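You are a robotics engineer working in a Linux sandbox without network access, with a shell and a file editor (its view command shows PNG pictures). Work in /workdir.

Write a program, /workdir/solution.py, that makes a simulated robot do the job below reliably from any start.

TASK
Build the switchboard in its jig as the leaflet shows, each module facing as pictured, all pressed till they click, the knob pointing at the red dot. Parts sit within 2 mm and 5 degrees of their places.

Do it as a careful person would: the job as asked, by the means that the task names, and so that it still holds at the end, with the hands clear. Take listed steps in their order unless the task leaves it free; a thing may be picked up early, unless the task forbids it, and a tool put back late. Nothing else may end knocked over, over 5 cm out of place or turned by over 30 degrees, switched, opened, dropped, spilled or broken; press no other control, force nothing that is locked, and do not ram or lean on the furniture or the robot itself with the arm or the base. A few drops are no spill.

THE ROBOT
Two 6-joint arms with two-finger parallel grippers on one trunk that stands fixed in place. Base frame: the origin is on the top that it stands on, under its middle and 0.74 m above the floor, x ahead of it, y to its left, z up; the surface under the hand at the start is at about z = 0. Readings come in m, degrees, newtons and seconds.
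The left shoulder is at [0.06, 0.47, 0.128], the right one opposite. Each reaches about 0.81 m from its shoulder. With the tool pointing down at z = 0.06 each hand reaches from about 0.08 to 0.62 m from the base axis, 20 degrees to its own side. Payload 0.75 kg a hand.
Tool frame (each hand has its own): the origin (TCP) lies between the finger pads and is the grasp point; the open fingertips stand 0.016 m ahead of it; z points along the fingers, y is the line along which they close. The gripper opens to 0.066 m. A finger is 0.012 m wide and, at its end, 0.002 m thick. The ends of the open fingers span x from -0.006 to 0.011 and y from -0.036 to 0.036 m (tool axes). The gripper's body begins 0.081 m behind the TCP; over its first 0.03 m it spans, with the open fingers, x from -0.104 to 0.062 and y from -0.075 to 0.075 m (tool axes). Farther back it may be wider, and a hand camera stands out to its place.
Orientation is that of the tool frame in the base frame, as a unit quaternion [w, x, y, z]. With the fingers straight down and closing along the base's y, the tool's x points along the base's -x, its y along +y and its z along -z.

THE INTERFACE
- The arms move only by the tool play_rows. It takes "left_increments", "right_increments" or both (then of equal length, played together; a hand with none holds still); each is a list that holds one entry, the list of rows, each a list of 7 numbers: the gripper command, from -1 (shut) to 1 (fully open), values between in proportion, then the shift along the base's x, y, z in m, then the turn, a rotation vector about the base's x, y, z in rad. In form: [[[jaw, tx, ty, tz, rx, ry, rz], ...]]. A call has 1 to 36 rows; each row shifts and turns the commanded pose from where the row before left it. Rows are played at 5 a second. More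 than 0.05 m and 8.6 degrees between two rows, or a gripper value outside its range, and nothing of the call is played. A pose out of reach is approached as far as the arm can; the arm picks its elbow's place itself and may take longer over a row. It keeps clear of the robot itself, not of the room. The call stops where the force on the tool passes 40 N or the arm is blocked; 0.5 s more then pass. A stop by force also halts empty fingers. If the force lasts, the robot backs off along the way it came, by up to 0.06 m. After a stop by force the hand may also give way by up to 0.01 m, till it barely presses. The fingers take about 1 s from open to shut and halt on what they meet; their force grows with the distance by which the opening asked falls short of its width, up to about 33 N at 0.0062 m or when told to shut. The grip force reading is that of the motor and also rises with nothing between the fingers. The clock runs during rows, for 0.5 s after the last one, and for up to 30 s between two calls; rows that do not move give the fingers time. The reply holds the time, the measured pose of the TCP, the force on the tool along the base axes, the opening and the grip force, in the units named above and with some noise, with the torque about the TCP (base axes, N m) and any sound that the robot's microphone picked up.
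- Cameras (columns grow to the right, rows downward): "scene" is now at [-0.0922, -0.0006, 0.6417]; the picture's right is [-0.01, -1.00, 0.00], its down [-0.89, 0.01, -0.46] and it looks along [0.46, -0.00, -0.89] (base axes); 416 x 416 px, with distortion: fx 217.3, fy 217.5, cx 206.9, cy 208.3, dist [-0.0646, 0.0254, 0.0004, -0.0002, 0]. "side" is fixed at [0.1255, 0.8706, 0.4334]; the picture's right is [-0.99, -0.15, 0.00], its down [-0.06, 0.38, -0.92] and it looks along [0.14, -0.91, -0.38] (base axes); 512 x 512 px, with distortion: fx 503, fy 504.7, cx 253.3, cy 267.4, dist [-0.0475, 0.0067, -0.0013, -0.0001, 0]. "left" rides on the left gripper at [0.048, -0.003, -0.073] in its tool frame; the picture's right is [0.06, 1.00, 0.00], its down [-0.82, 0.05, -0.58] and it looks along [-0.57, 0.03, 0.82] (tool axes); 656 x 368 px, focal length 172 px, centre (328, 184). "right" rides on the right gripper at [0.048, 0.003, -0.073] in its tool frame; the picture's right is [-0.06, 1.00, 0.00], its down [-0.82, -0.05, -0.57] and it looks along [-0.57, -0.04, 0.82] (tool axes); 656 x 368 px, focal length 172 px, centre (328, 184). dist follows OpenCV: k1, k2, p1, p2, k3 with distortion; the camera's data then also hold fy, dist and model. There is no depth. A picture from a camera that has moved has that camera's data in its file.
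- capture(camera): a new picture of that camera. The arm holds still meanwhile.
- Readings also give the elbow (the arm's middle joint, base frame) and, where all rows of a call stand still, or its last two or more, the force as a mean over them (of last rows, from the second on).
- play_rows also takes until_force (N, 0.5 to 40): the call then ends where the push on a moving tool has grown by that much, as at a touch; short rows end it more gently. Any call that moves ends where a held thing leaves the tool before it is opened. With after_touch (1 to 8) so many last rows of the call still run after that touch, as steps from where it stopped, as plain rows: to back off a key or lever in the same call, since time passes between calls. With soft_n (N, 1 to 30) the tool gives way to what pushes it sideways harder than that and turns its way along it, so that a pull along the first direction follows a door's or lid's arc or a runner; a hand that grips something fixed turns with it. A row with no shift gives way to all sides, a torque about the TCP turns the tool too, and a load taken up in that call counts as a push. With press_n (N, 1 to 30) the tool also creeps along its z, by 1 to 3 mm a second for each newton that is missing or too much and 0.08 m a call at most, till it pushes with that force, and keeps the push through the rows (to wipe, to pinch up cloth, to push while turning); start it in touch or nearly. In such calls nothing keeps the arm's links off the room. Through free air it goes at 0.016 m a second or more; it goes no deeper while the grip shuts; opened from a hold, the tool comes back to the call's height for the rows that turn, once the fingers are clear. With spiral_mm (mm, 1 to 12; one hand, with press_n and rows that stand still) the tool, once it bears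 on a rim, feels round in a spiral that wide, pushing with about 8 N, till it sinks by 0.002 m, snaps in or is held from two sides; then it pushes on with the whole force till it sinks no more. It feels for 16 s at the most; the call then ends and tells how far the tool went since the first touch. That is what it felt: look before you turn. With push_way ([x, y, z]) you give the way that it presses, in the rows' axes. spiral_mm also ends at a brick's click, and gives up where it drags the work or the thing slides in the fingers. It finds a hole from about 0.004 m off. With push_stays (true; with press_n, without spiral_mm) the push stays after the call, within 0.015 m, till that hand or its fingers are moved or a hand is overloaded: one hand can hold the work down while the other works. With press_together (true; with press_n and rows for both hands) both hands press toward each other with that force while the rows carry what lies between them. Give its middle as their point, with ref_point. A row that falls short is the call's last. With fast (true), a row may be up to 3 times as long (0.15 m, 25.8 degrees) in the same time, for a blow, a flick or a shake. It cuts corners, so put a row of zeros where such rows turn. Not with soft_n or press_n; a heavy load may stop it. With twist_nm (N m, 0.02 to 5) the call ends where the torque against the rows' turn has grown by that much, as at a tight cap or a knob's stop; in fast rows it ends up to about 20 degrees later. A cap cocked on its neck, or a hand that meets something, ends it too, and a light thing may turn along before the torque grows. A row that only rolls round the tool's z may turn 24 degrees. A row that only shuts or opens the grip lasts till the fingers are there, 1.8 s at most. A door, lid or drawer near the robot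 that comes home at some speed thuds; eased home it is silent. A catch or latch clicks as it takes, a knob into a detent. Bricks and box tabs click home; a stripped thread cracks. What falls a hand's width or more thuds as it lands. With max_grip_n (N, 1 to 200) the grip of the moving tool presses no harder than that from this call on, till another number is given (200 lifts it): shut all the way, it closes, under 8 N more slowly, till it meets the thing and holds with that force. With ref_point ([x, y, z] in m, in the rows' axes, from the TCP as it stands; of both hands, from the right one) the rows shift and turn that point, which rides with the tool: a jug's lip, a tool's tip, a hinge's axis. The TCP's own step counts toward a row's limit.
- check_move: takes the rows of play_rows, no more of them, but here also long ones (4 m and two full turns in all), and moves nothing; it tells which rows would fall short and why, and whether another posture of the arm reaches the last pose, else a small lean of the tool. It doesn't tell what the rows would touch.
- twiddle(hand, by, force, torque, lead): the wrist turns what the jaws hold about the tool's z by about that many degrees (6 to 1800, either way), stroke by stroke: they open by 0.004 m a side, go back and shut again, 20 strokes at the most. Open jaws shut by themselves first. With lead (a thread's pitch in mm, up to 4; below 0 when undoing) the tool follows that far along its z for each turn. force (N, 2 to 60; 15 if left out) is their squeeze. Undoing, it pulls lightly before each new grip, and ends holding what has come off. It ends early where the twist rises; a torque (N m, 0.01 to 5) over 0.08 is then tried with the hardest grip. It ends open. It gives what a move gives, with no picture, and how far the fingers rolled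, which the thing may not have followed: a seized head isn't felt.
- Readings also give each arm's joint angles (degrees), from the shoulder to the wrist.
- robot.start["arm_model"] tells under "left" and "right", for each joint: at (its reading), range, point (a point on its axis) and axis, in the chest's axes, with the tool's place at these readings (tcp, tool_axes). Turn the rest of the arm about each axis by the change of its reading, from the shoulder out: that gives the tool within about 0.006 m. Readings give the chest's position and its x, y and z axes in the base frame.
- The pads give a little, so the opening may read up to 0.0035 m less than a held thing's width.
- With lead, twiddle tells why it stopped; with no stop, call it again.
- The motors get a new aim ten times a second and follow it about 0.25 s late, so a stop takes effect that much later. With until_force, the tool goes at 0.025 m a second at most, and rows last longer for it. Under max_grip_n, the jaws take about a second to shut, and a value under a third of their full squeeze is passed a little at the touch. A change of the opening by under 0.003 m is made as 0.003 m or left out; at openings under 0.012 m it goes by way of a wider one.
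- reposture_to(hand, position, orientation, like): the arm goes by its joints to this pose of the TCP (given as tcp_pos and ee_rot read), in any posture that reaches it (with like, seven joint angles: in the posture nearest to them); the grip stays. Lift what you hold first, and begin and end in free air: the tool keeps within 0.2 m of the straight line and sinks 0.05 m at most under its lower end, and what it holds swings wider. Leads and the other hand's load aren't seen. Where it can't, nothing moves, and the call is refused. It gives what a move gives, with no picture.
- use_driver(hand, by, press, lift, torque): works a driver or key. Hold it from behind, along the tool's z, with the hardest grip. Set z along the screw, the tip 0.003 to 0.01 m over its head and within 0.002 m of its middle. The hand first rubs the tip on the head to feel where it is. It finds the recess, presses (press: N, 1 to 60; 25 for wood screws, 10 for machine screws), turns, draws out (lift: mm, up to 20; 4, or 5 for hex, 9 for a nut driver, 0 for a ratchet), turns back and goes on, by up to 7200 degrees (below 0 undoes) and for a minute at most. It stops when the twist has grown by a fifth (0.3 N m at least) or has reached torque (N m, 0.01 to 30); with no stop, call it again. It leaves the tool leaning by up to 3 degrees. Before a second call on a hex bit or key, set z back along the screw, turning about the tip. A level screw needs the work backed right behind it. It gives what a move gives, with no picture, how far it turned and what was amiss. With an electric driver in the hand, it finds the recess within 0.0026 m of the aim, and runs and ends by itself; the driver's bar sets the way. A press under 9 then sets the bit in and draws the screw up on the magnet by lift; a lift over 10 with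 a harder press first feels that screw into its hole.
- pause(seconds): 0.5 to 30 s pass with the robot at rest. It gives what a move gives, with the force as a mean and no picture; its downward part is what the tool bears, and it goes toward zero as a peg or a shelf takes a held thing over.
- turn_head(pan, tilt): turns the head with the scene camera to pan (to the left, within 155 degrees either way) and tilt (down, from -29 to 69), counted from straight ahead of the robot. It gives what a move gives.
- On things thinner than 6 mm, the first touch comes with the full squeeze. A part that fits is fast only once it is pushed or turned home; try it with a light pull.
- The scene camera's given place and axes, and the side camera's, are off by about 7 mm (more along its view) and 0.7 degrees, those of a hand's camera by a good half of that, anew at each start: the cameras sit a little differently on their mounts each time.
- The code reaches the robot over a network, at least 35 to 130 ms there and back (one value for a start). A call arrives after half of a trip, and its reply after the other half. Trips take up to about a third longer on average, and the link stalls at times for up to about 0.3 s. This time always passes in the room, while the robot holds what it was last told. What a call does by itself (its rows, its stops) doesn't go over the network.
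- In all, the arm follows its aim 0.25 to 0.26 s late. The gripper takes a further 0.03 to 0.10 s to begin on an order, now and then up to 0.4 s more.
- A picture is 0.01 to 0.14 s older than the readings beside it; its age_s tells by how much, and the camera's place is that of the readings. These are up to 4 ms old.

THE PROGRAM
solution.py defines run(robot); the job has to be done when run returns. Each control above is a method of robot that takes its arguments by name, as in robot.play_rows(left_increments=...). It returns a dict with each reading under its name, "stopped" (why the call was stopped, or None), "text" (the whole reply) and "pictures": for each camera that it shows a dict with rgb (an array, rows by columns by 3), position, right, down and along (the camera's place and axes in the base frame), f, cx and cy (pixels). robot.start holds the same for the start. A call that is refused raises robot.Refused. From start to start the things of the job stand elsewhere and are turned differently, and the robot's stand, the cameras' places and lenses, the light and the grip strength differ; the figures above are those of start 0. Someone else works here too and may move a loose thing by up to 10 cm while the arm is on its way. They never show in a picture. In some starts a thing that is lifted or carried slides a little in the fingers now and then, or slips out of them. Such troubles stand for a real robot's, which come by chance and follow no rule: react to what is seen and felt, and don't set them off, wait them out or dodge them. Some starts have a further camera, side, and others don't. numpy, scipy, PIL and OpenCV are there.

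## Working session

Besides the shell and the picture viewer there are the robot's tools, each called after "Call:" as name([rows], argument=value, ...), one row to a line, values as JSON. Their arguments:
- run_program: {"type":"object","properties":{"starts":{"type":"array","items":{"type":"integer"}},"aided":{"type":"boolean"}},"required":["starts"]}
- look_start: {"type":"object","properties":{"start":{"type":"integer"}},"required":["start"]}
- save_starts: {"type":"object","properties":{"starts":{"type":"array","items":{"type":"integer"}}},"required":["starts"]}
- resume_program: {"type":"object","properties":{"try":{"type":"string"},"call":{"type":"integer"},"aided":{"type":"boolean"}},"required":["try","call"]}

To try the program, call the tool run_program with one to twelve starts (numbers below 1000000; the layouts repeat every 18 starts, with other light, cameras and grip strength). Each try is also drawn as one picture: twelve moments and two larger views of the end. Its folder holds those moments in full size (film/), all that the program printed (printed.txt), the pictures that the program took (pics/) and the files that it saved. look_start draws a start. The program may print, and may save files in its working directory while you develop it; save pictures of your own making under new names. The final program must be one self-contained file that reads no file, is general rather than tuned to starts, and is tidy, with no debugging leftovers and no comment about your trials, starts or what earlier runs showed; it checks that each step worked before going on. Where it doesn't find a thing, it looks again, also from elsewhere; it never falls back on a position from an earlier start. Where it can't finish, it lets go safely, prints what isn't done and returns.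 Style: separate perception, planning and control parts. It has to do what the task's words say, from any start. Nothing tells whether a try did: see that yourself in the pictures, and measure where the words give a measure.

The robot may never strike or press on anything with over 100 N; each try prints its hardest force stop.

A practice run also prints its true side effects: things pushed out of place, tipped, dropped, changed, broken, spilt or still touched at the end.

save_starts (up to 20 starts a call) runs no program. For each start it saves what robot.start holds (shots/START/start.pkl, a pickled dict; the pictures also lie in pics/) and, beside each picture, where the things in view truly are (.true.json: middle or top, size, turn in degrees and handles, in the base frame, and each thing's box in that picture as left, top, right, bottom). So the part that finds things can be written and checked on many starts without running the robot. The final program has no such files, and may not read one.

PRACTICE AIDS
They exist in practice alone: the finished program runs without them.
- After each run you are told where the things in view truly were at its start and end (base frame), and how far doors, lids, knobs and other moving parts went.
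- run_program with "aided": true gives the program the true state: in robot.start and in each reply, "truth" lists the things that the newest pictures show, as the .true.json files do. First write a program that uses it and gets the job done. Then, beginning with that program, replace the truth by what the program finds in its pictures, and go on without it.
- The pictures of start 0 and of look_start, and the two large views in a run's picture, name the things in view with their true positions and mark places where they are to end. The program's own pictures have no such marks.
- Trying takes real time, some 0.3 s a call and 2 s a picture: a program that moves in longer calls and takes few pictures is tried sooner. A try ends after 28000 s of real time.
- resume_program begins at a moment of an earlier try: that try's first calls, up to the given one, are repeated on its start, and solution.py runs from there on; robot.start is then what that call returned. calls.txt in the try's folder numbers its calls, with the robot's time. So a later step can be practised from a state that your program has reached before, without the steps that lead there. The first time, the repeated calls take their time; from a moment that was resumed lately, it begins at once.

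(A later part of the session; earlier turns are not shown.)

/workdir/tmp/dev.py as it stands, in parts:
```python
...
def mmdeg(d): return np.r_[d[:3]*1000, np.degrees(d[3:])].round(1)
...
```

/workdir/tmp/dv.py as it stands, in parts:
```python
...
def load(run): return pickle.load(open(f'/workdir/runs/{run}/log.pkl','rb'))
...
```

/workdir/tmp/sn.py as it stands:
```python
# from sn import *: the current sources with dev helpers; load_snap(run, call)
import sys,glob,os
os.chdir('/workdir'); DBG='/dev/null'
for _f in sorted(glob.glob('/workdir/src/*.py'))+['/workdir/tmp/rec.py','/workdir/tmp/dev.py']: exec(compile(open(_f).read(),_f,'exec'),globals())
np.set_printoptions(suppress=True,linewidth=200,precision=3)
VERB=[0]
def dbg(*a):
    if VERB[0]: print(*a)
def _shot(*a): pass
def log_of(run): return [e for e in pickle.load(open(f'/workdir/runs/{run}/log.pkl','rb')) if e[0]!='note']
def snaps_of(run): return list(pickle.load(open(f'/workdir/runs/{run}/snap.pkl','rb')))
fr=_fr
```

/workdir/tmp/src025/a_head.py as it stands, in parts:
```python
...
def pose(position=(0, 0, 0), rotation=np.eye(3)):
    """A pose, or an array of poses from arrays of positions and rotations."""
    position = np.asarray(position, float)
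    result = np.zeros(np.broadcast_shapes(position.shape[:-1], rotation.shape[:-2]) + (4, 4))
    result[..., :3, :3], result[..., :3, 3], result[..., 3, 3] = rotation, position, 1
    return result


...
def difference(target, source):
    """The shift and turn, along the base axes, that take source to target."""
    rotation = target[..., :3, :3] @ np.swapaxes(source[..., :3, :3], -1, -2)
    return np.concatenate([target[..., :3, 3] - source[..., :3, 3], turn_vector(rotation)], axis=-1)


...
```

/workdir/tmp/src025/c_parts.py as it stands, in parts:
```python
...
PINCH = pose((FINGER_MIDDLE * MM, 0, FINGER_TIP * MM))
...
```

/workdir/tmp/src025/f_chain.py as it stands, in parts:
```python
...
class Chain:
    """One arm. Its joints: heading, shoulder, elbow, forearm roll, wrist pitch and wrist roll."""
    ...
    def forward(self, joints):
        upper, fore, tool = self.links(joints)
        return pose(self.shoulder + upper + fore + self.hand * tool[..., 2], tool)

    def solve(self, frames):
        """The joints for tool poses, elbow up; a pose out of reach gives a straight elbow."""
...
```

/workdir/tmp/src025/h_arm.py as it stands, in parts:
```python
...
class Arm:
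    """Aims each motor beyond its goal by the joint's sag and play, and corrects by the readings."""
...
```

```bash
cd /workdir/tmp && cat > q4.py <<'EOF'
from sn import *
for run in ('025_start19','025_start25','025_start30','025_start22','025_start35'):
    L=log_of(run); M=pickle.load(open(f'/workdir/runs/{run}/moves.pkl','rb'))
    for a,b in zip(M,M[1:]):
        if a['who'][-1]=='bear' and b['who'][-1]!='bear':
            e=L[a['call']+1]; r=e[2]; side=a['side']; ch=Chain(L[0][2],side)
            w,x,y,z=r[side+'_ee_rot']; q=ch.solve(pose(r[side+'_tcp_pos'],Rotation.from_quat([x,y,z,w]).as_matrix()))
            print(run[-2:],a['call'],side[0],np.degrees(a['aim1']-a['q1']).round(1),'jaw: dq',np.degrees(q-a['q1']).round(1),'F',round(a['force'][2]),'->',round(r[side+'_force'][2]),'SHORT' if 'out of reach' in r['text'] else 'STOP' if r['stopped'] else '','next',np.degrees(b['aim1']-b['q1']).round(1), f"{r['clock']-a['t1']:.1f}s")
EOF
python3 q4.py
```

```text
19 61 l [-0.2 -0.4 -0.2  0.1  0.2 -0.1] jaw: dq [-0.  -0.1  0.1 -0.  -0.  -0. ] F 9 -> -1  next [-0.  -2.4 -1.1 -0.1  0.9  0.3] 1.9s
19 105 l [ 0.2  1.5  0.4 -0.6  0.4  0.6] jaw: dq [ 0.3  0.1  0.2  0.2 -0.4 -0.1] F 22 -> 3 STOP next [ 0.4 -2.4 -1.1 -0.5  0.1  0.2] 0.8s
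19 147 l [ 0.2  1.7 -0.6  0.   1.2 -0.1] jaw: dq [ 0.1  0.6  0.1 -0.  -0.1  0.1] F 15 -> 12  next [ 0.3 -1.8 -2.1  0.   1.7 -0.2] 1.0s
19 190 r [ 0.1  2.3 -1.3 -0.8  2.   0.6] jaw: dq [ 0.  -0.1  0.  -0.2 -0.   0.1] F 20 -> 0 SHORT next [  0.1  -0.8 -12.   -0.9   8.9   1.9] 1.8s
25 85 r [ 0.2 -0.1 -0.2 -0.2 -0.7 -0.1] jaw: dq [-0.1 -0.1  0.   0.1  0.3 -0.1] F 6 -> -1  next [ 0.1 -2.8 -1.  -0.2  0.1  0.4] 1.9s
25 149 r [ 0.1  1.1  0.1 -0.2  0.7  0.2] jaw: dq [ 0. -0. -0.  0.  0. -0.] F 14 -> 1 SHORT next [ 0.1 -1.4 -7.8 -0.3  6.   0.1] 1.8s
25 215 r [-0.3  2.  -4.9  0.2  5.6  0. ] jaw: dq [ 0. -0. -0. -0.  0.  0.] F 16 -> 0 SHORT next [  0.1  -0.6 -15.7  -0.   12.4   0.9] 1.8s
25 306 r [ -0.2   1.8 -11.8  -1.   13.1   3.1] jaw: dq [-0.4  0.2 -0.1 -0.2 -0.2  1.5] F 22 -> 21  next [  0.5  -0.4 -16.1  -0.5  14.1   1.4] 1.1s
30 83 l [ 0.1  0.4 -1.2 -0.   1.1 -0.3] jaw: dq [ 0.   0.1 -0.1 -0.1  0.1  0. ] F 5 -> 1  next [ 0.  -2.2 -2.4 -0.   1.5 -0.1] 1.4s
30 126 l [ 0.   0.9  0.3 -0.4  0.3  0. ] jaw: dq [ 0.   0.  -0.1 -0.   0.2  0. ] F 13 -> -2 SHORT next [-0.2 -2.  -6.4 -0.1  5.1 -0.1] 1.8s
30 186 r [-0.3  1.4 -0.1  0.4  1.  -0.3] jaw: dq [-0.2  0.2 -0.1  0.   0.2  0.1] F 20 -> 14  next [-0.1 -2.7 -1.3  0.3  0.3 -0.2] 1.0s
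30 237 r [-0.3  1.2 -0.3  0.7  1.  -0. ] jaw: dq [-0.   0.1 -0.1  0.2  0.2 -0. ] F 13 -> 0 SHORT next [-0.2 -1.4 -9.3  0.5  6.8 -0.1] 2.2s
30 260 r [ 0.2  1.9 -7.3 -0.5  7.7  0.7] jaw: dq [ 0.   0.1 -0.1  0.   0.1 -0.1] F 21 -> 0 SHORT next [  0.3  -0.  -16.1  -0.7  13.3   1.6] 2.2s
30 303 r [ -0.1   0.7 -10.5   1.3  10.5   0.3] jaw: dq [ 0.  -0.   0.  -0.   0.   0.1] F 16 -> 1  next [ -0.2  -0.6 -14.9   1.1  12.3   0.6] 1.8s
30 330 r [-0.3  1.2 -8.8  1.2  9.8  1.1] jaw: dq [-0.4  0.2 -0.4 -0.3 -0.   0.2] F 30 -> 28  next [ -0.   -1.5 -13.3   1.1  11.8   0.4] 1.0s
30 341 r [-0.2  0.3 -9.9  1.2 10.9  0.5] jaw: dq [-0.1 -4.1 -1.9 -0.   6.  -0.2] F 16 -> -3  next [ -0.1  -1.1 -13.7   1.2  11.6   0.9] 1.4s
30 374 l [-0.1  2.7 -4.1  1.   5.7 -1.4] jaw: dq [-0.  -2.4 -2.9  0.3  5.7 -0.5] F 25 -> -3  next [-0.1 -1.5 -7.7  0.6  5.9 -1.7] 1.5s
30 402 r [  0.3   1.4 -10.8  -0.7  10.3   4.2] jaw: dq [ 0.1  0.2 -0.2  0.1  0.4  0. ] F 23 -> 22  next [  0.   -0.8 -14.3   0.1  12.2   4.3] 0.9s
22 68 l [ 0.2 -0.4 -0.5 -0.1  0.9 -0.1] jaw: dq [ 0.   0.   0.2 -0.  -0.1 -0.1] F 11 -> 1  next [ 0.2 -2.8 -1.6 -0.2  1.1  0.1] 1.0s
22 133 l [-0.1  1.1  1.  -0.4 -0.   0.1] jaw: dq [-0.   0.4  0.1 -0.2  0.1  0. ] F 21 -> 20  next [ 0.1 -3.2 -0.4 -0.3  0.3  0.4] 1.0s
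22 218 l [-0.1  0.3  0.8 -0.4 -0.4 -0.1] jaw: dq [ 0.3  0.4  0.1 -0.2 -0.4 -0.1] F 13 -> 10  next [-0.  -2.8 -0.9 -0.1  0.4  0.2] 1.0s
22 269 l [ 0.1  1.4  0.6  0.   1.  -0.2] jaw: dq [ 0.3  0.2  0.  -0.  -0.  -0.4] F 18 -> 13  next [ 0.  -2.7 -0.9 -0.3  0.3 -0.2] 1.1s
22 313 r [-0.2  1.7  0.5 -0.7  1.1 -0.1] jaw: dq [-0.3  0.3 -0.   0.1  0.1  0.1] F 18 -> 15  next [ 0.  -2.5 -1.8 -0.6  1.2  0.8] 1.0s
22 337 r [ 0.2  1.1 -0.  -0.1  1.2 -0.2] jaw: dq [-0.2  0.8 -0.6  0.   0.6 -0. ] F 13 -> 16  next [ 0.2 -2.7 -1.2 -0.2  0.9 -0.1] 1.0s
22 360 r [ 0.1  0.6  0.1 -0.3  0.6  0.2] jaw: dq [-0.1  0.3  0.4 -0.3 -0.4  0.4] F 17 -> 12  next [ 0.2 -2.7 -0.9 -0.4  0.5  0.3] 1.0s
22 394 l [-0.1  2.   0.9  0.   0.7 -0.4] jaw: dq [-0.1 -1.9 -4.2  0.3  6.5 -1. ] F 25 -> -4  next [-0.  -2.9 -0.8 -0.2  0.  -0.4] 1.6s
22 433 r [-0.3  0.3  0.2  0.5  0.6 -0.5] jaw: dq [ 0.3  0.1  0.3  0.1 -0.2  0.1] F 16 -> 15  next [-0.3 -2.9 -0.8  0.4  0.1 -0.4] 1.0s
35 77 l [-0.2 -0.1 -1.   0.6  1.4  0.2] jaw: dq [-0.  -0.   0.1  0.1 -0.1 -0.1] F 5 -> 0  next [-0.2 -2.3 -2.2  0.5  1.4  0.4] 1.3s
35 140 l [0.1 0.3 0.3 0.1 0.2 0.4] jaw: dq [-0.1  0.4  0.3 -0.1  0.  -0.1] F 16 -> 12  next [ 0.2 -3.  -0.8 -0.   0.2  0.5] 0.9s
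35 184 l [0.1 0.9 0.4 0.3 0.5 0.4] jaw: dq [-0.2  0.6 -0.   0.1  0.5 -0.1] F 14 -> 13  next [ 0.2 -3.  -0.9  0.   0.4  0.4] 0.9s
35 228 l [0.2 0.7 0.5 0.1 0.7 0.3] jaw: dq [-0.2  0.6 -0.1 -0.1  0.7 -0.3] F 13 -> 14  next [ 0.1 -3.3 -0.5  0.1 -0.1  0.4] 0.9s
35 273 l [0.3 0.9 0.9 0.3 0.4 0.5] jaw: dq [ 0.3  0.4  0.1  0.2  0.1 -0.7] F 21 -> 14  next [ 0.  -3.2 -0.8  0.2  0.2  0.6] 1.0s
35 298 r [ 0.5  2.2 -2.1 -1.2  3.7  0.8] jaw: dq [-0.3  0.3 -0.1 -0.1  0.1  0.8] F 14 -> 15  next [ 0.4 -1.9 -4.1 -1.   3.2  0.8] 1.1s
35 323 r [-0.1  1.1  0.9  0.5  0.2 -0.5] jaw: dq [ 0.2  0.5 -0.1 -0.2  0.7  0.2] F 15 -> 19  next [-0.4 -3.3 -1.1  0.7 -0.1 -0.4] 0.9s
35 357 l [ 0.2  1.6  0.9 -0.2  0.   1.2] jaw: dq [ 0.1 -1.7 -4.4 -0.1  6.5 -0.1] F 26 -> -3  next [ 0.1 -3.3 -0.6  0.2  0.2  0.7] 1.6s
35 402 l [ 0.1 -0.   0.5  0.5  0.1  0.3] jaw: dq [-0.1  0.  -0.   0.5  0.1 -0.3] F 15 -> -1  next [ 0.2 -3.  -0.8  0.4  0.2  0.7] 2.2s
```

```bash
cd /workdir/tmp && cat > q6.py <<'EOF'
from sn import *
res={}
for run in ('025_start20','025_start21','025_start22','025_start33','025_start34','025_start35','025_start19','025_start30','025_start24'):
    L=log_of(run); M=pickle.load(open(f'/workdir/runs/{run}/moves.pkl','rb'))
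    for side in ('left','right'):
        ch=Chain(L[0][2],side); m=[r for r in M if r['side']==side]
        def lead(r): return Arm.SAG*r['loads']+r['slack1']*(Arm.PLAY+Arm.PLAY_UNDER_LOAD*np.abs(r['loads']))
        for a,b in zip(m,m[1:]):
            if not(a['free'] and b['free']) or b['call']-a['call']>2: continue
            ra=a['aim1']-a['q1']-lead(a)
            # the joints that each model predicts for b's aim
            qa=b['aim1']-ra-lead(b)
            A,T=ch.forward(a['aim1']),ch.forward(a['q1']+lead(a)); B=ch.forward(b['aim1'])
            qb=ch.solve(pose(B[:3,3]+T[:3,3]-A[:3,3],B[:3,:3]@A[:3,:3].T@T[:3,:3]))-lead(b)
            e=[mmdeg(difference(ch.forward(q)@PINCH,ch.forward(b['q1'])@PINCH)) for q in (qa,qb)]
            res.setdefault((b['who'][-1],run[-2:] in('19','30','24')),[]).append(e)
for k,v in res.items():
    v=np.array(v); print(k,len(v),'bias',np.sqrt((v[:,0]**2).mean(0)).round(1),'fold',np.sqrt((v[:,1]**2).mean(0)).round(1))
EOF
python3 q6.py
```

```text
('_drive', False) 348 bias [1.5 1.3 1.9 0.5 0.4 0.3] fold [1.2 1.2 1.6 0.3 0.3 0.2]
('follow', False) 420 bias [1.  1.2 1.5 0.3 0.2 0.2] fold [1.  1.  1.5 0.3 0.2 0.2]
('_drive', True) 351 bias [3.7 3.9 3.4 0.8 0.6 0.7] fold [1.5 1.4 2.4 0.3 0.3 0.2]
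('follow', True) 168 bias [2.5 2.6 2.3 0.3 0.3 0.5] fold [0.8 0.9 2.2 0.3 0.3 0.2]
```

```bash
cd /workdir && for r in 024_start0 024_start9 024_start10 024_start11 025_start21 025_start22 025_start23 025_start31 025_start33 025_start35; do awk -v r=$r '/SEAT/{k=$5; sd=$4} /step/{last=$0; n=$4} /sight board/{ if (n>8 || n=="nudge") {i=index(last,"err"); j=index($0,"part in board"); print substr(r,10),$1,substr(sd,1,1),substr(k,1,3),substr(last,i+3),"|",substr($0,j+13)}; n=0}' runs/$r/dbg.txt; done | tr -s ' ' | cut -c1-130
```

```text
0 #65 l gri [-0.7 -0.2 2.4 -0.4 -0. ] [-5. 11.7 0.9] | [ 0.6 0.8 30. 0.1 0.1 -0.1]
0 #125 l pil [-0.8 -0.1 -1.5 0. 0.1] [-1.6 5. 0.5] | [-81.3 -0. 26.8 0.9 0.7 0.2]
0 #190 r roc [1.2 0.5 0.5 0.1 0.1] [-0.3 -2.7 1.3] | [-56.9 -0.5 27.9 -0.7 -0. -0.2]
0 #236 r roc [ 0.4 1.7 -0.3 0.2 0.4] [-1.6 -4.5 0.8] | [-34. -0.3 27.6 0. 0. -0.5]
0 #283 r roc [ 0.6 1.7 -3.5 0.4 0. ] [-4.4 -7.9 -0.9] | [-11.1 -0.1 24.4 0.4 0.4 -0.3]
0 #307 r reg [ 1. 1.5 -1. 0.3 -0.2] [ 1.1 -1.7 1.7] | [22.8 -0.3 26.8 0.2 0.2 -0.2]
0 #332 r out [-0.3 -0.2 -1.7 0. -0. ] [-4.4 -6.6 -0.9] | [67.4 0. 25.9 0.3 0.8 0. ]
0 #357 l pla [ 1.4 0.9 4.9 0.4 -0.8] [-1.6 2.7 -1.5] | [ 0.5 1.3 51.2 0.9 0.5 -179.7]
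0 #365 l pla [ 0.7 -0.2 6.3 0.1 -0.8] [-0.5 0.7 2. ] | [ 0.6 0.4 51.1 0.9 0.5 -179.6]
0 #373 l pla [ 1.8 -0.6 4.6 -0.1 -0.7] [ 0.5 -3.6 0.9] | [ 0.2 -0.6 50.2 -0.9 -0.2 179.8]
0 #381 l pla [-0.1 0.2 5.6 -0.2 -0.5] [-0.4 1. 7. ] | [ 0.7 1.1 50.6 0.4 -0.1 -179.5]
0 #389 l pla [ 0.6 -0.9 2.9 -0. -0.3] [ 1.1 -2.5 4.9] | [ 0.5 0. 50.4 -0.3 0.4 -179.6]
0 #400 l pla [ 0.5 -0.7 4.3 0. -0.6] [ 1.9 -5.1 2.5] | [ 0.4 -0.2 50.5 0. 1.1 -179.9]
0 #408 l pla [ 0.6 0.5 5.8 -0. -0.8] [-1.2 0.8 2.7] | [ 0.5 1.3 50.6 0.6 -0.1 -179.4]
0 #416 l pla [ 1.1 -1.5 5.5 0.2 -0.8] [ 0.7 -1. -1.3] | [ -0.6 -0.8 50.7 1.2 1.1 -179.9]
0 #424 l pla [ 1.5 0.1 6. -0. -0.6] [ 3. -6.4 1.9] | [ 2.6 0.4 51.5 -0.9 0.8 -179.5]
0 #432 l pla [ 0.8 -0.7 3.2 -0.1 -0.3] [ 0.2 -1. 1.6] | [ 0.4 -0.6 50.4 0. 0.6 -179.8]
0 #443 l pla [ 1. -0.7 3.9 -0.3 -0.7] [-0.3 -2.1 3.3] | [ 0.3 -0.5 50.2 -0.9 -0.1 180. ]
0 #451 l pla [ 1. -1.1 5.5 -0.2 -0.8] [ 0.4 -1.3 6.6] | [ 0.4 -0.3 50.1 1. 0.3 -179.9]
0 #459 l pla [ 0.7 -0.2 6. 0.5 -0.9] [ 0.4 -1.8 0.8] | [ -0.7 0.3 51.3 1.1 0.9 -179.7]
0 #467 l pla [ 0. 0.3 5.7 -0.1 -0.4] [ 0.1 -0.1 6.8] | [ 0.8 1.1 50.9 0.2 -0.4 -179.5]
0 #475 l pla [ 0.6 -0.7 3.3 -0.4 -0.6] [-0.6 -2.3 2.3] | [ 0.5 -0.4 50.2 0.9 0.1 -179.9]
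0 #486 l pla [ 1.5 -0.5 4.3 -0.3 -0.7] [-1.1 0.1 2.9] | [ 0.5 0.1 50.4 0.5 0. -179.6]
0 #494 l pla [ 0.9 0.4 6.1 -0.1 -0.8] [-1.6 0.4 7.3] | [ 0.8 1.3 50.8 0.5 0.3 -179.5]
0 #502 l pla [ 2.4 0.1 6.7 0.2 -1.1] [ 0.9 -2.5 2.7] | [ 0.8 0.8 50.9 1.1 0.8 -179.5]
0 #510 l pla [-0.2 0.3 5.7 0.1 -0.9] [-2.6 3.6 1.4] | [ 0.8 0.8 50.9 0.5 0.2 -179.4]
0 #518 l pla [ 0.9 -0.6 3.5 -0.2 -0.5] [-1.1 -0.6 5. ] | [ 0.8 0. 50.3 0.5 0.3 -179.7]
0 #529 l pla [ 0.9 0.2 5.4 0.3 -0.6] [-0.3 0.6 -1.5] | [ 0.7 1.2 51.2 0.2 1.2 -179.7]
0 #537 l pla [ 0.7 0.5 6.1 -0.2 -0.9] [-0.1 -0.6 4.9] | [ 0.9 1.1 50.6 0.7 -0.2 -179.6]
0 #545 l pla [ 0.9 -0.2 6. 0. -0.9] [-1.1 -0.1 1.4] | [ -0.2 0.7 50.9 -1.1 -0.7 180. ]
0 #553 l pla [ 0.3 0.7 6.4 0.1 -0.6] [ 0.3 -0.9 -0.9] | [ 1.2 1.4 51.3 -0.1 0.6 -179.5]
0 #561 l pla [ 0.9 -0.8 3.5 -0. -0.4] [-1.3 0.8 -1.4] | [ 0.7 -0.3 50.6 -0.1 0.9 -179.8]
0 #572 l pla [ 0.5 -0.5 3.8 -0.1 -0.5] [-0.6 -0.1 4.8] | [ 0.4 -0.1 50.1 0.4 0. -179.7]
0 #580 l pla [ 0.3 0.1 5.9 0.1 -1.1] [ 0.7 -2.3 6.1] | [ 0.2 1. 50.7 1.1 0.4 -179.7]
0 #588 l pla [ 1.5 0.6 5.8 0.1 -1.2] [-0.8 -2.5 7. ] | [ 0.2 1.1 50.7 1.2 0.6 -179.3]
0 #596 l pla [-0.3 0.5 5.7 -0.1 -0.6] [-1.2 2.1 7.4] | [ 0.9 1.3 50.7 0.4 -0.1 -179.5]
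0 #604 l pla [ 1.1 -0.8 3.4 -0.5 -0.8] [-2.5 -0.1 1.3] | [ 0.7 -0.3 50.2 0.8 -0. -179.8]
0 #615 l pla [ 0.7 0.7 4.7 -0.4 -0.9] [ 0.4 -1.2 5.1] | [ 0.6 1.3 50.8 0.6 0. -179.1]
0 #623 l pla [ 0.7 0.1 6. -0.2 -0.7] [-1.7 2.9 0.5] | [ 0.8 0.9 50.8 0.5 0. -179.3]
0 #631 l pla [ 1.5 -1.2 5.5 0.2 -0.9] [-1.3 0.3 -1.2] | [ -0. -0.6 50.3 0.9 1.2 -179.9]
0 #639 l pla [-0.2 0.6 5.9 0.4 -0.7] [-0.3 0.1 6.1] | [ 0.9 0.9 50.7 0.6 1.1 -179.4]
0 #647 l pla [ 0.3 -1.1 3.5 -0. -0.8] [-0.7 -1.5 -0.2] | [ -0. -0.7 50.4 1.2 1. -179.9]
0 #658 l pla [ 0.6 0.5 4.4 -0.2 -0.6] [-1.5 0.9 1.6] | [ 0.7 0.8 50.7 0.3 0.1 -179.4]
0 #666 l pla [ 1.1 -0.4 5.7 -0.2 -0.8] [-0.5 0.5 2.2] | [ 0.7 -0. 50.3 0.7 -0. -179.6]
0 #674 l pla [ 2.6 -1.1 5.2 0.1 -0.6] [-0.9 1.6 1.1] | [ 0.6 -0.5 50.1 0.7 0.8 -179.9]
0 #682 l pla [-0.4 0.5 5.9 0.1 -0.5] [-3.2 6.1 1.5] | [ 0.9 0.9 50.8 0.1 0.8 -179.5]
0 #690 l pla [ 0.6 -0.8 3.3 -0.1 -0.6] [-2.3 1.8 2.7] | [ 0.7 -0.3 50.1 0.4 0.7 -179.7]
9 #65 l gri [-0.3 -0.3 0.2 0. -0.5] [-4.4 6.4 -0.2] | [-0. -0.4 30.5 -0.1 0.1 -0.1]
9 #125 l pil [ 1.2 0.3 -0.9 -0.2 -0.1] [-4. 4.8 -1.1] | [-79.4 0.3 26.9 -0.4 -0.1 0. ]
9 #171 l roc [ 0.8 0.1 0.7 0.3 -0.3] [ 1.9 -3.2 0.8] | [-57.1 -0.3 28. 0.5 0.4 -0. ]
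9 #263 l roc [1.9 0.2 0.4 0.2 0.1] [ 2.1 -2.3 0.2] | [-33.7 -0.1 27.6 0.6 0.4 -0.6]
9 #284 l roc [ 0.4 0.2 -2.5 0.1 0. ] [ 2.1 -2.8 -0.7] | [-33.7 -0.2 25. 0.2 0.3 -0.5]
9 #321 l roc [ 1.9 0.6 11.2 0.3 -0.5] [-2. 4.2 13. ] | [-33.4 0.8 38.8 0.5 -1.8 -1.1]
9 #329 l roc [ 4.3 3.9 13.8 1. -1.4] [-0.3 1. 9.2] | [-30.6 3.6 39.9 1. -1. -0.7]
9 #337 l roc [ 0. 0.5 11.2 0.1 -0.4] [-3.5 7.9 15. ] | [-34.1 0.7 38.1 0.2 0.2 -0.7]
9 #345 l roc [ 1.1 -1.5 -2. -0.2 -0.3] [ 1.9 -3.8 1. ] | [-34.9 -0.5 24.7 -1. 0.3 -0.8]
9 #408 r roc [-0.7 -0.2 -0.4 0. -0.1] [-4.5 -7.4 0.1] | [-12. 0.2 27.5 0.3 1. -0.9]
9 #433 r reg [-0.1 -0.2 1. 0.3 0.1] [-3. -4.7 -1. ] | [22.6 -0.3 27.7 0.4 3.3 0.2]
9 #458 r out [-1. 0. 1.4 0.2 0.4] [-3.3 -3.4 0.4] | [69.7 -0.4 29.1 0.5 0.4 0.4]
9 #484 l pla [ 2.6 1.5 4.8 0.2 -0.4] [ 0. -1.2 1.1] | [ 2.9 1.3 51.2 0.7 0.4 0.1]
9 #492 l pla [ 0.9 1.2 7. 0.4 -0.3] [-0.1 1. 2.7] | [ 0.6 1.1 50.9 0.9 0. 0.9]
9 #500 l pla [ 0.5 3.8 7.6 0.5 -0.8] [-0.4 2. 2.1] | [ 1.8 3.8 52. 1.9 0.4 1.5]
9 #508 l pla [ 2.2 0.5 5.4 0.6 -0.9] [-1.3 0.4 6.8] | [ 0.9 0.5 50.3 1.1 -0.6 0.4]
9 #516 l pla [ 1. -0.2 3.7 0.2 -0.4] [-1.1 0.3 6.3] | [ 1.3 -0.3 50.2 0.9 -0.1 0.5]
9 #527 l pla [ 1.1 0.8 5.4 0.3 -0.4] [ 0. -1. 6.] | [ 1. 0.9 50.5 1.9 -0.6 0.7]
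9 #535 l pla [ 1. 0.7 6.5 0. -0.7] [-4.8 5.8 0.6] | [ 1.4 0.7 50.6 0.8 -0.4 1.1]
9 #543 l pla [ 0.5 1.3 6.3 0.5 -0.6] [-1.1 3.1 7.6] | [ 1.8 1.3 50.8 0.9 -0.3 0.8]
9 #551 l pla [ 2.7 0.8 6. -0.1 -0.8] [-1.3 -0.4 4.1] | [ 1.3 0.9 50.2 0.5 -0.7 0.6]
9 #559 l pla [ 1.5 -0.4 3.5 -0.1 -0.4] [-1.4 0.8 4.6] | [ 1.3 -0.4 50.2 0.5 -0.1 0.4]
9 #570 l pla [ 1.4 0.2 4.4 0.3 -0.5] [-1.4 1.9 7.4] | [ 1.2 -0.1 50.2 0.7 -0.1 0.8]
9 #578 l pla [ 1.5 -0.2 5. -0. -0.6] [-2. 1.4 4.2] | [ 1.3 -0.4 50.1 0.7 0. 0.4]
9 #586 l pla [ 0.4 0.2 5.2 0.2 -0.5] [-1.7 3.6 8.1] | [ 1.9 0.2 50.5 0.5 0.3 0.6]
9 #594 l pla [ 2.9 0.8 5.9 0.2 -0.9] [-0.3 -0.9 2.9] | [ 1.2 0.9 50.4 0.9 -0.9 0.7]
9 #602 l pla [ 1.3 1.1 4.1 0.3 -0.5] [-0.8 0.9 -0.4] | [ 1.4 0.8 50.6 0.7 -0. 0.4]
9 #613 l pla [ 0.9 -0.2 4.6 0.1 -0.3] [-3.4 4.2 -0.5] | [ 1. -0.2 50.3 0.4 0.2 0.6]
9 #621 l pla [ 1.3 0.7 6.2 0.2 -0.6] [-0.2 -1. 2.3] | [ 1.4 0.6 50.2 0.2 -0.2 0.5]
9 #629 l pla [-0.2 0.3 5.6 0.3 -0.8] [-2.1 1.5 1.5] | [ 1.4 0.3 50.5 0.9 -0.3 0.9]
9 #637 l pla [ 1.6 -0.6 5.3 0.1 -0.4] [ 0.2 -0.8 3.4] | [ 0.1 -0.7 50.2 0.8 -0.1 0.2]
9 #645 l pla [ 1.4 -0. 3.4 0.1 -0.5] [-1.6 -0.2 2.4] | [ 1.1 -0.4 50.3 0.7 -0.2 0.5]
9 #656 l pla [ 4. 1.2 6.1 0.4 -0.7] [ 2.1 -4.8 2. ] | [ 3.7 1.3 52.2 1.7 0.4 1.2]
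9 #664 l pla [ 1.2 0.4 6. -0. -0.7] [-1. 1.1 2.9] | [ 1.2 -0.1 50.3 0.7 -0.1 0.6]
9 #672 l pla [ 0. -0.2 3.9 0.1 -0.3] [-2.1 1.6 4.9] | [ 1.1 -0.4 50. 0.7 0.6 0.5]
10 #65 l gri [ 1.3 -0.9 1.8 0.2 0. ] [-3.9 5.1 2.5] | [ 0.5 -0.2 32.5 -0.4 0.2 0.1]
10 #107 l pil [ 0.7 -0.5 0.7 0.4 -0.4] [-0.4 -1.3 2.6] | [ -80.4 -0.2 28.8 0.2 0.6 -179.9]
10 #152 l roc [ 1.8 -0.2 -0.4 0.4 -0.4] [ 2.8 -4.8 -0.3] | [-55.7 0.5 26.8 0.3 -2.2 -0.1]
10 #194 l roc [ 0.7 -0.4 -2.4 0.1 -0.6] [ 0. -3.4 -3.4] | [-33.9 -0.4 24.9 0.2 -0.9 -0.4]
10 #254 r roc [ 1.5 0.7 0.4 -0. 0.2] [-2.6 -5.7 0.5] | [-12.2 -0.2 28.2 0.2 1.7 -0. ]
10 #280 r reg [ 0.2 0.8 -1.1 0.2 0.1] [-4.7 -6.5 -0.7] | [22. 0.5 26.8 0.5 0.6 0.1]
10 #305 r out [-0.7 0.8 -0. -0.2 0.2] [-5.1 -8.5 -1.3] | [67.4 0.1 27.8 -0. 0.2 0.4]
10 #331 l pla [ 1.9 -0.5 4.3 -0. -0.3] [-1.6 2.1 2. ] | [ 0.9 -0.6 49.5 0.1 -0.5 0.2]
11 #63 l gri [ 0.6 0.4 -0.2 0.2 -0.2] [-3.4 5.8 -0.6] | [ 0.2 0.1 29.8 -0.1 -0.3 0.2]
11 #103 l pil [ 0.8 0. 1.8 0. -0.3] [ 0.5 -0.4 1.9] | [-80.3 -0.2 30.1 0.3 0. 0. ]
11 #148 l roc [ 0.7 -0.4 1.8 0. -0.4] [ 2.2 -5.5 0.5] | [-57.3 0.1 29.3 -0.2 -0.4 -0.2]
11 #213 l roc [ 1. 0.2 -1.2 -0. -0.2] [ 3.5 -6.8 1.1] | [-34.2 0. 26.2 -0. -0.2 -0.2]
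11 #255 r roc [-1.7 -0.3 9.5 0.1 0.8] [ -6.9 -16.4 10.8] | [-13. 0.8 37.8 -0.3 -0.4 0.4]
11 #263 r roc [-0.4 -0.9 0.1 -0.1 0.1] [-2.2 -6.7 -0.4] | [-13. 0.5 26.8 0.1 0.3 0.1]
11 #302 r reg [ 1.2 0.4 1.7 -0.1 -0.1] [ -4.8 -12.2 0.1] | [22.9 0.4 29.5 -0.1 -0.2 0. ]
11 #327 r out [-1.4 -1.6 0.6 -0.1 0.4] [-5.6 -6. -1.3] | [68.1 0.3 28.7 -0.3 0.4 -0.1]
11 #353 l pla [ 0.4 -0.3 2.5 -0.1 -0.1] [ 0.8 -5.3 2.4] | [-0.2 -0.7 48.3 0.5 -0.1 -0. ]
21 #85 r gri [ 0.2 -0.3 1. 0.4 0.6] [-1.2 -2.6 -0.5] | [ 0.8 -0.6 31. 0.4 0.6 -0.1]
21 #146 r pil [-1.6 -1.7 11.8 0.3 1.1] [ -6.4 -10.1 12.8] | [-80.4 -2.2 86. 0.6 0.6 0.6]
22 #67 l gri [-0.3 -0.1 -0.2 -0. -0.3] [-3.8 6.5 -0.4] | [ 0.7 -0.7 29.9 -0.3 0.3 -0. ]
22 #127 l pil [ 0.5 0.6 -1.6 0.2 -0.5] [-4.4 5.3 -0.8] | [-79.2 0.6 26.4 -1.1 -0.3 179.9]
22 #207 l roc [ 5.7 -2.4 11.5 0.7 -1.4] [ 0.7 -4.8 9. ] | [-52.6 -2.9 39.2 0.7 -1.8 -0.6]
22 #215 l roc [ 0.2 -0.8 -3.7 -0.4 0. ] [ 0.1 -1.9 -3. ] | [-57.1 -0.2 23. -0.9 0.2 -0.3]
22 #255 l roc [ 1.9 0.5 9. 0.7 -0.7] [ 1.2 -1.1 1.5] | [-33.8 0.1 36.5 0.9 -0.4 -0.2]
22 #263 l roc [ 0.5 -0.5 -0.5 -0. -0.2] [ 4.7 -5.7 0.5] | [-33.6 -0.2 25.5 0.5 -2. -0.2]
22 #307 r roc [ 1.5 0.5 -0.4 -0.1 -0.4] [-3. -6.6 0.2] | [-10.9 -0.3 27.9 0.4 -1. -0.6]
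22 #332 r reg [ 1.6 -0.5 1.5 0.1 0.1] [-2.6 -8. -2.2] | [23.2 -0.4 29.3 0.2 3.2 0.1]
22 #356 r out [ 1.1 -0.6 0.5 -0.1 -0.1] [-3.9 -6.6 -0.7] | [68.9 -0.1 27.9 0.5 3.3 -0.3]
22 #380 l pla [ 0.1 0.3 1.9 0.3 -0.3] [ 2.1 -3.5 1.3] | [ -0.2 -0.4 48. -1. -1.1 179.8]
22 #418 r kno [-0.7 0.5 5.4 -0.5 -0.3 -0.1] [-0.2 -1.2 9.5] | [22.7 0.3 60.5 -0.4 -0.6 -0.3]
22 #431 r kno [ 0.3 0. 0.8 -0.5 -0.7 -0. ] [-5.2 -9. 3.4] | [23.2 -0.2 54.3 -0.2 -0.9 -0.1]
23 #73 l gri [-0.6 -0.9 -0.5 0. 0.2] [-3.2 5.2 1. ] | [ 0.4 -0.7 30.7 -0.1 1. 0.1]
23 #136 l pil [-0.9 -0.1 -2. 0.1 0. ] [-2. 2.2 0.5] | [-80.5 -0.3 26.9 0. 0.4 0.2]
23 #204 l roc [ 0.1 -0.3 -1.5 -0.3 -0.2] [-0.3 -1.2 -1.3] | [-57.2 -0. 26.7 -0. -0.3 -0.3]
23 #263 l roc [ 3.2 -1.2 10.7 0.2 -1.3] [ 0. -0.7 12.9] | [-32.8 -0.6 38.7 0.7 -1.1 -0.6]
23 #271 l roc [ 0.7 -0.7 0.3 0.1 -0.3] [ 3. -4.1 0.1] | [-33.8 -0.3 27. 0.4 -0.2 -0.1]
31 #82 r gri [ 0.1 -0.2 0.3 0.2 -0.4] [-4.8 -6.4 1.7] | [ 0.9 -0.4 30.2 0.2 0.1 -0. ]
31 #149 r pil [ 1.6 -0.3 -1.8 0.2 0.2] [-1.9 -2.4 -0.8] | [-80.1 -0.2 25.1 2. -0.3 179.6]
31 #191 r roc [ 1.5 4.2 10.9 0.8 0.7] [-5.4 -9.6 8.7] | [-55.3 3.7 39.7 1.1 0.3 -0.8]
31 #199 r roc [ 1.3 -0.2 -2.8 0.1 -0.2] [-3.5 -5.6 -0.7] | [-56.8 -0.2 23.3 0.2 0.1 -0.2]
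31 #262 r roc [ 1.9 -0.3 -0.1 0.1 0.1] [-3.4 -4.4 0.2] | [-34.4 -0.5 25.8 -0.3 2.9 -0.2]
31 #328 r roc [-0.7 -0. -1.7 0.2 0.2] [-5. -5.1 -0.4] | [-12.1 0. 26.1 0.5 0.3 0.3]
31 #354 r reg [-0.1 -0.2 -1.9 0.2 -0.2] [-4.7 -4.5 -0.7] | [23.2 -0.1 25.3 0.1 0.1 -0.1]
31 #378 r out [0.3 0.2 0.2 0.3 0.1] [-3.1 -3.5 -0.7] | [69.2 -0.3 28.1 0.6 0.6 0.1]
31 #535 r pla [-0.6 0.2 2.2 0. 0.2] [-0.8 -1.3 1.6] | [ -0.3 0. 48.2 -0.2 -0.2 179.7]
31 #572 r kno [ 0.4 -0.3 -1.5 -1. -1.4 -0. ] [-2. -2.4 2.1] | [23.4 -0.2 53.6 -1.6 -1.7 0.1]
33 #88 r gri [-0.3 -1.8 1.4 -0.3 0.3] [-2.2 -3. -0.5] | [ 0.7 -0.8 30.8 -1.3 0.3 -0.1]
33 #126 r pil [ 1.4 -0.6 -0.8 -0.1 -0.1] [-3.1 -3.2 0.8] | [ -79.5 -0.4 27. -1.3 0.1 -180. ]
33 #195 r roc [-0.6 -0.2 2.5 0.3 0.3] [0.5 0.9 2.3] | [-58.7 3.8 80. -1.5 -0.4 -0.5]
35 #76 l gri [-0.5 -0.3 1.3 -0. -0.4] [-2.4 4.5 0.6] | [-0.2 -0.4 31.1 0.1 -0.3 0. ]
35 #136 l pil [ 0.6 -0.2 0.3 0. -0.2] [ 0. -0.4 2.3] | [-80.2 -0.3 28.6 -0.1 -0. 0.2]
35 #179 l roc [ 1. -1.1 -0.9 -0. -0.1] [ 2. -4.3 0.4] | [-58.2 -0.6 26.9 -0.5 3. -0. ]
35 #223 l roc [ 0.3 -1. -2.6 0.2 0.1] [ 3.3 -6.2 -0.3] | [-34. -0.4 25.2 -0.1 -0.1 -0.3]
35 #267 l roc [ 0.5 -0.5 -1.3 -0.1 0. ] [ 1.2 -3.2 -0.9] | [-10.8 -0.2 26.6 0.2 -0.4 -0.2]
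35 #293 r reg [ 2.2 -0.3 0.4 0.2 0.1] [-3.7 -6.3 -0.4] | [23.5 -0.3 28.4 0.2 0.8 -0.1]
35 #317 r out [ 1.1 -0. -0.8 0.1 -0.3] [-4.5 -6.7 -0.2] | [68.1 -0. 26.7 0.6 3.8 0.1]
35 #343 l pla [-0.6 -0.5 -0.2 -0.1 -0.3] [ 0.5 -2.8 -0.7] | [-0.9 -0.4 46. 0.1 0.3 0.1]
35 #400 l kno [-0.3 -0.2 -0.5 -0.5 1.8 -0.2] [-2.5 1.5 0.5] | [22.3 -0.2 55.2 -0.4 1.7 -0.3]
```

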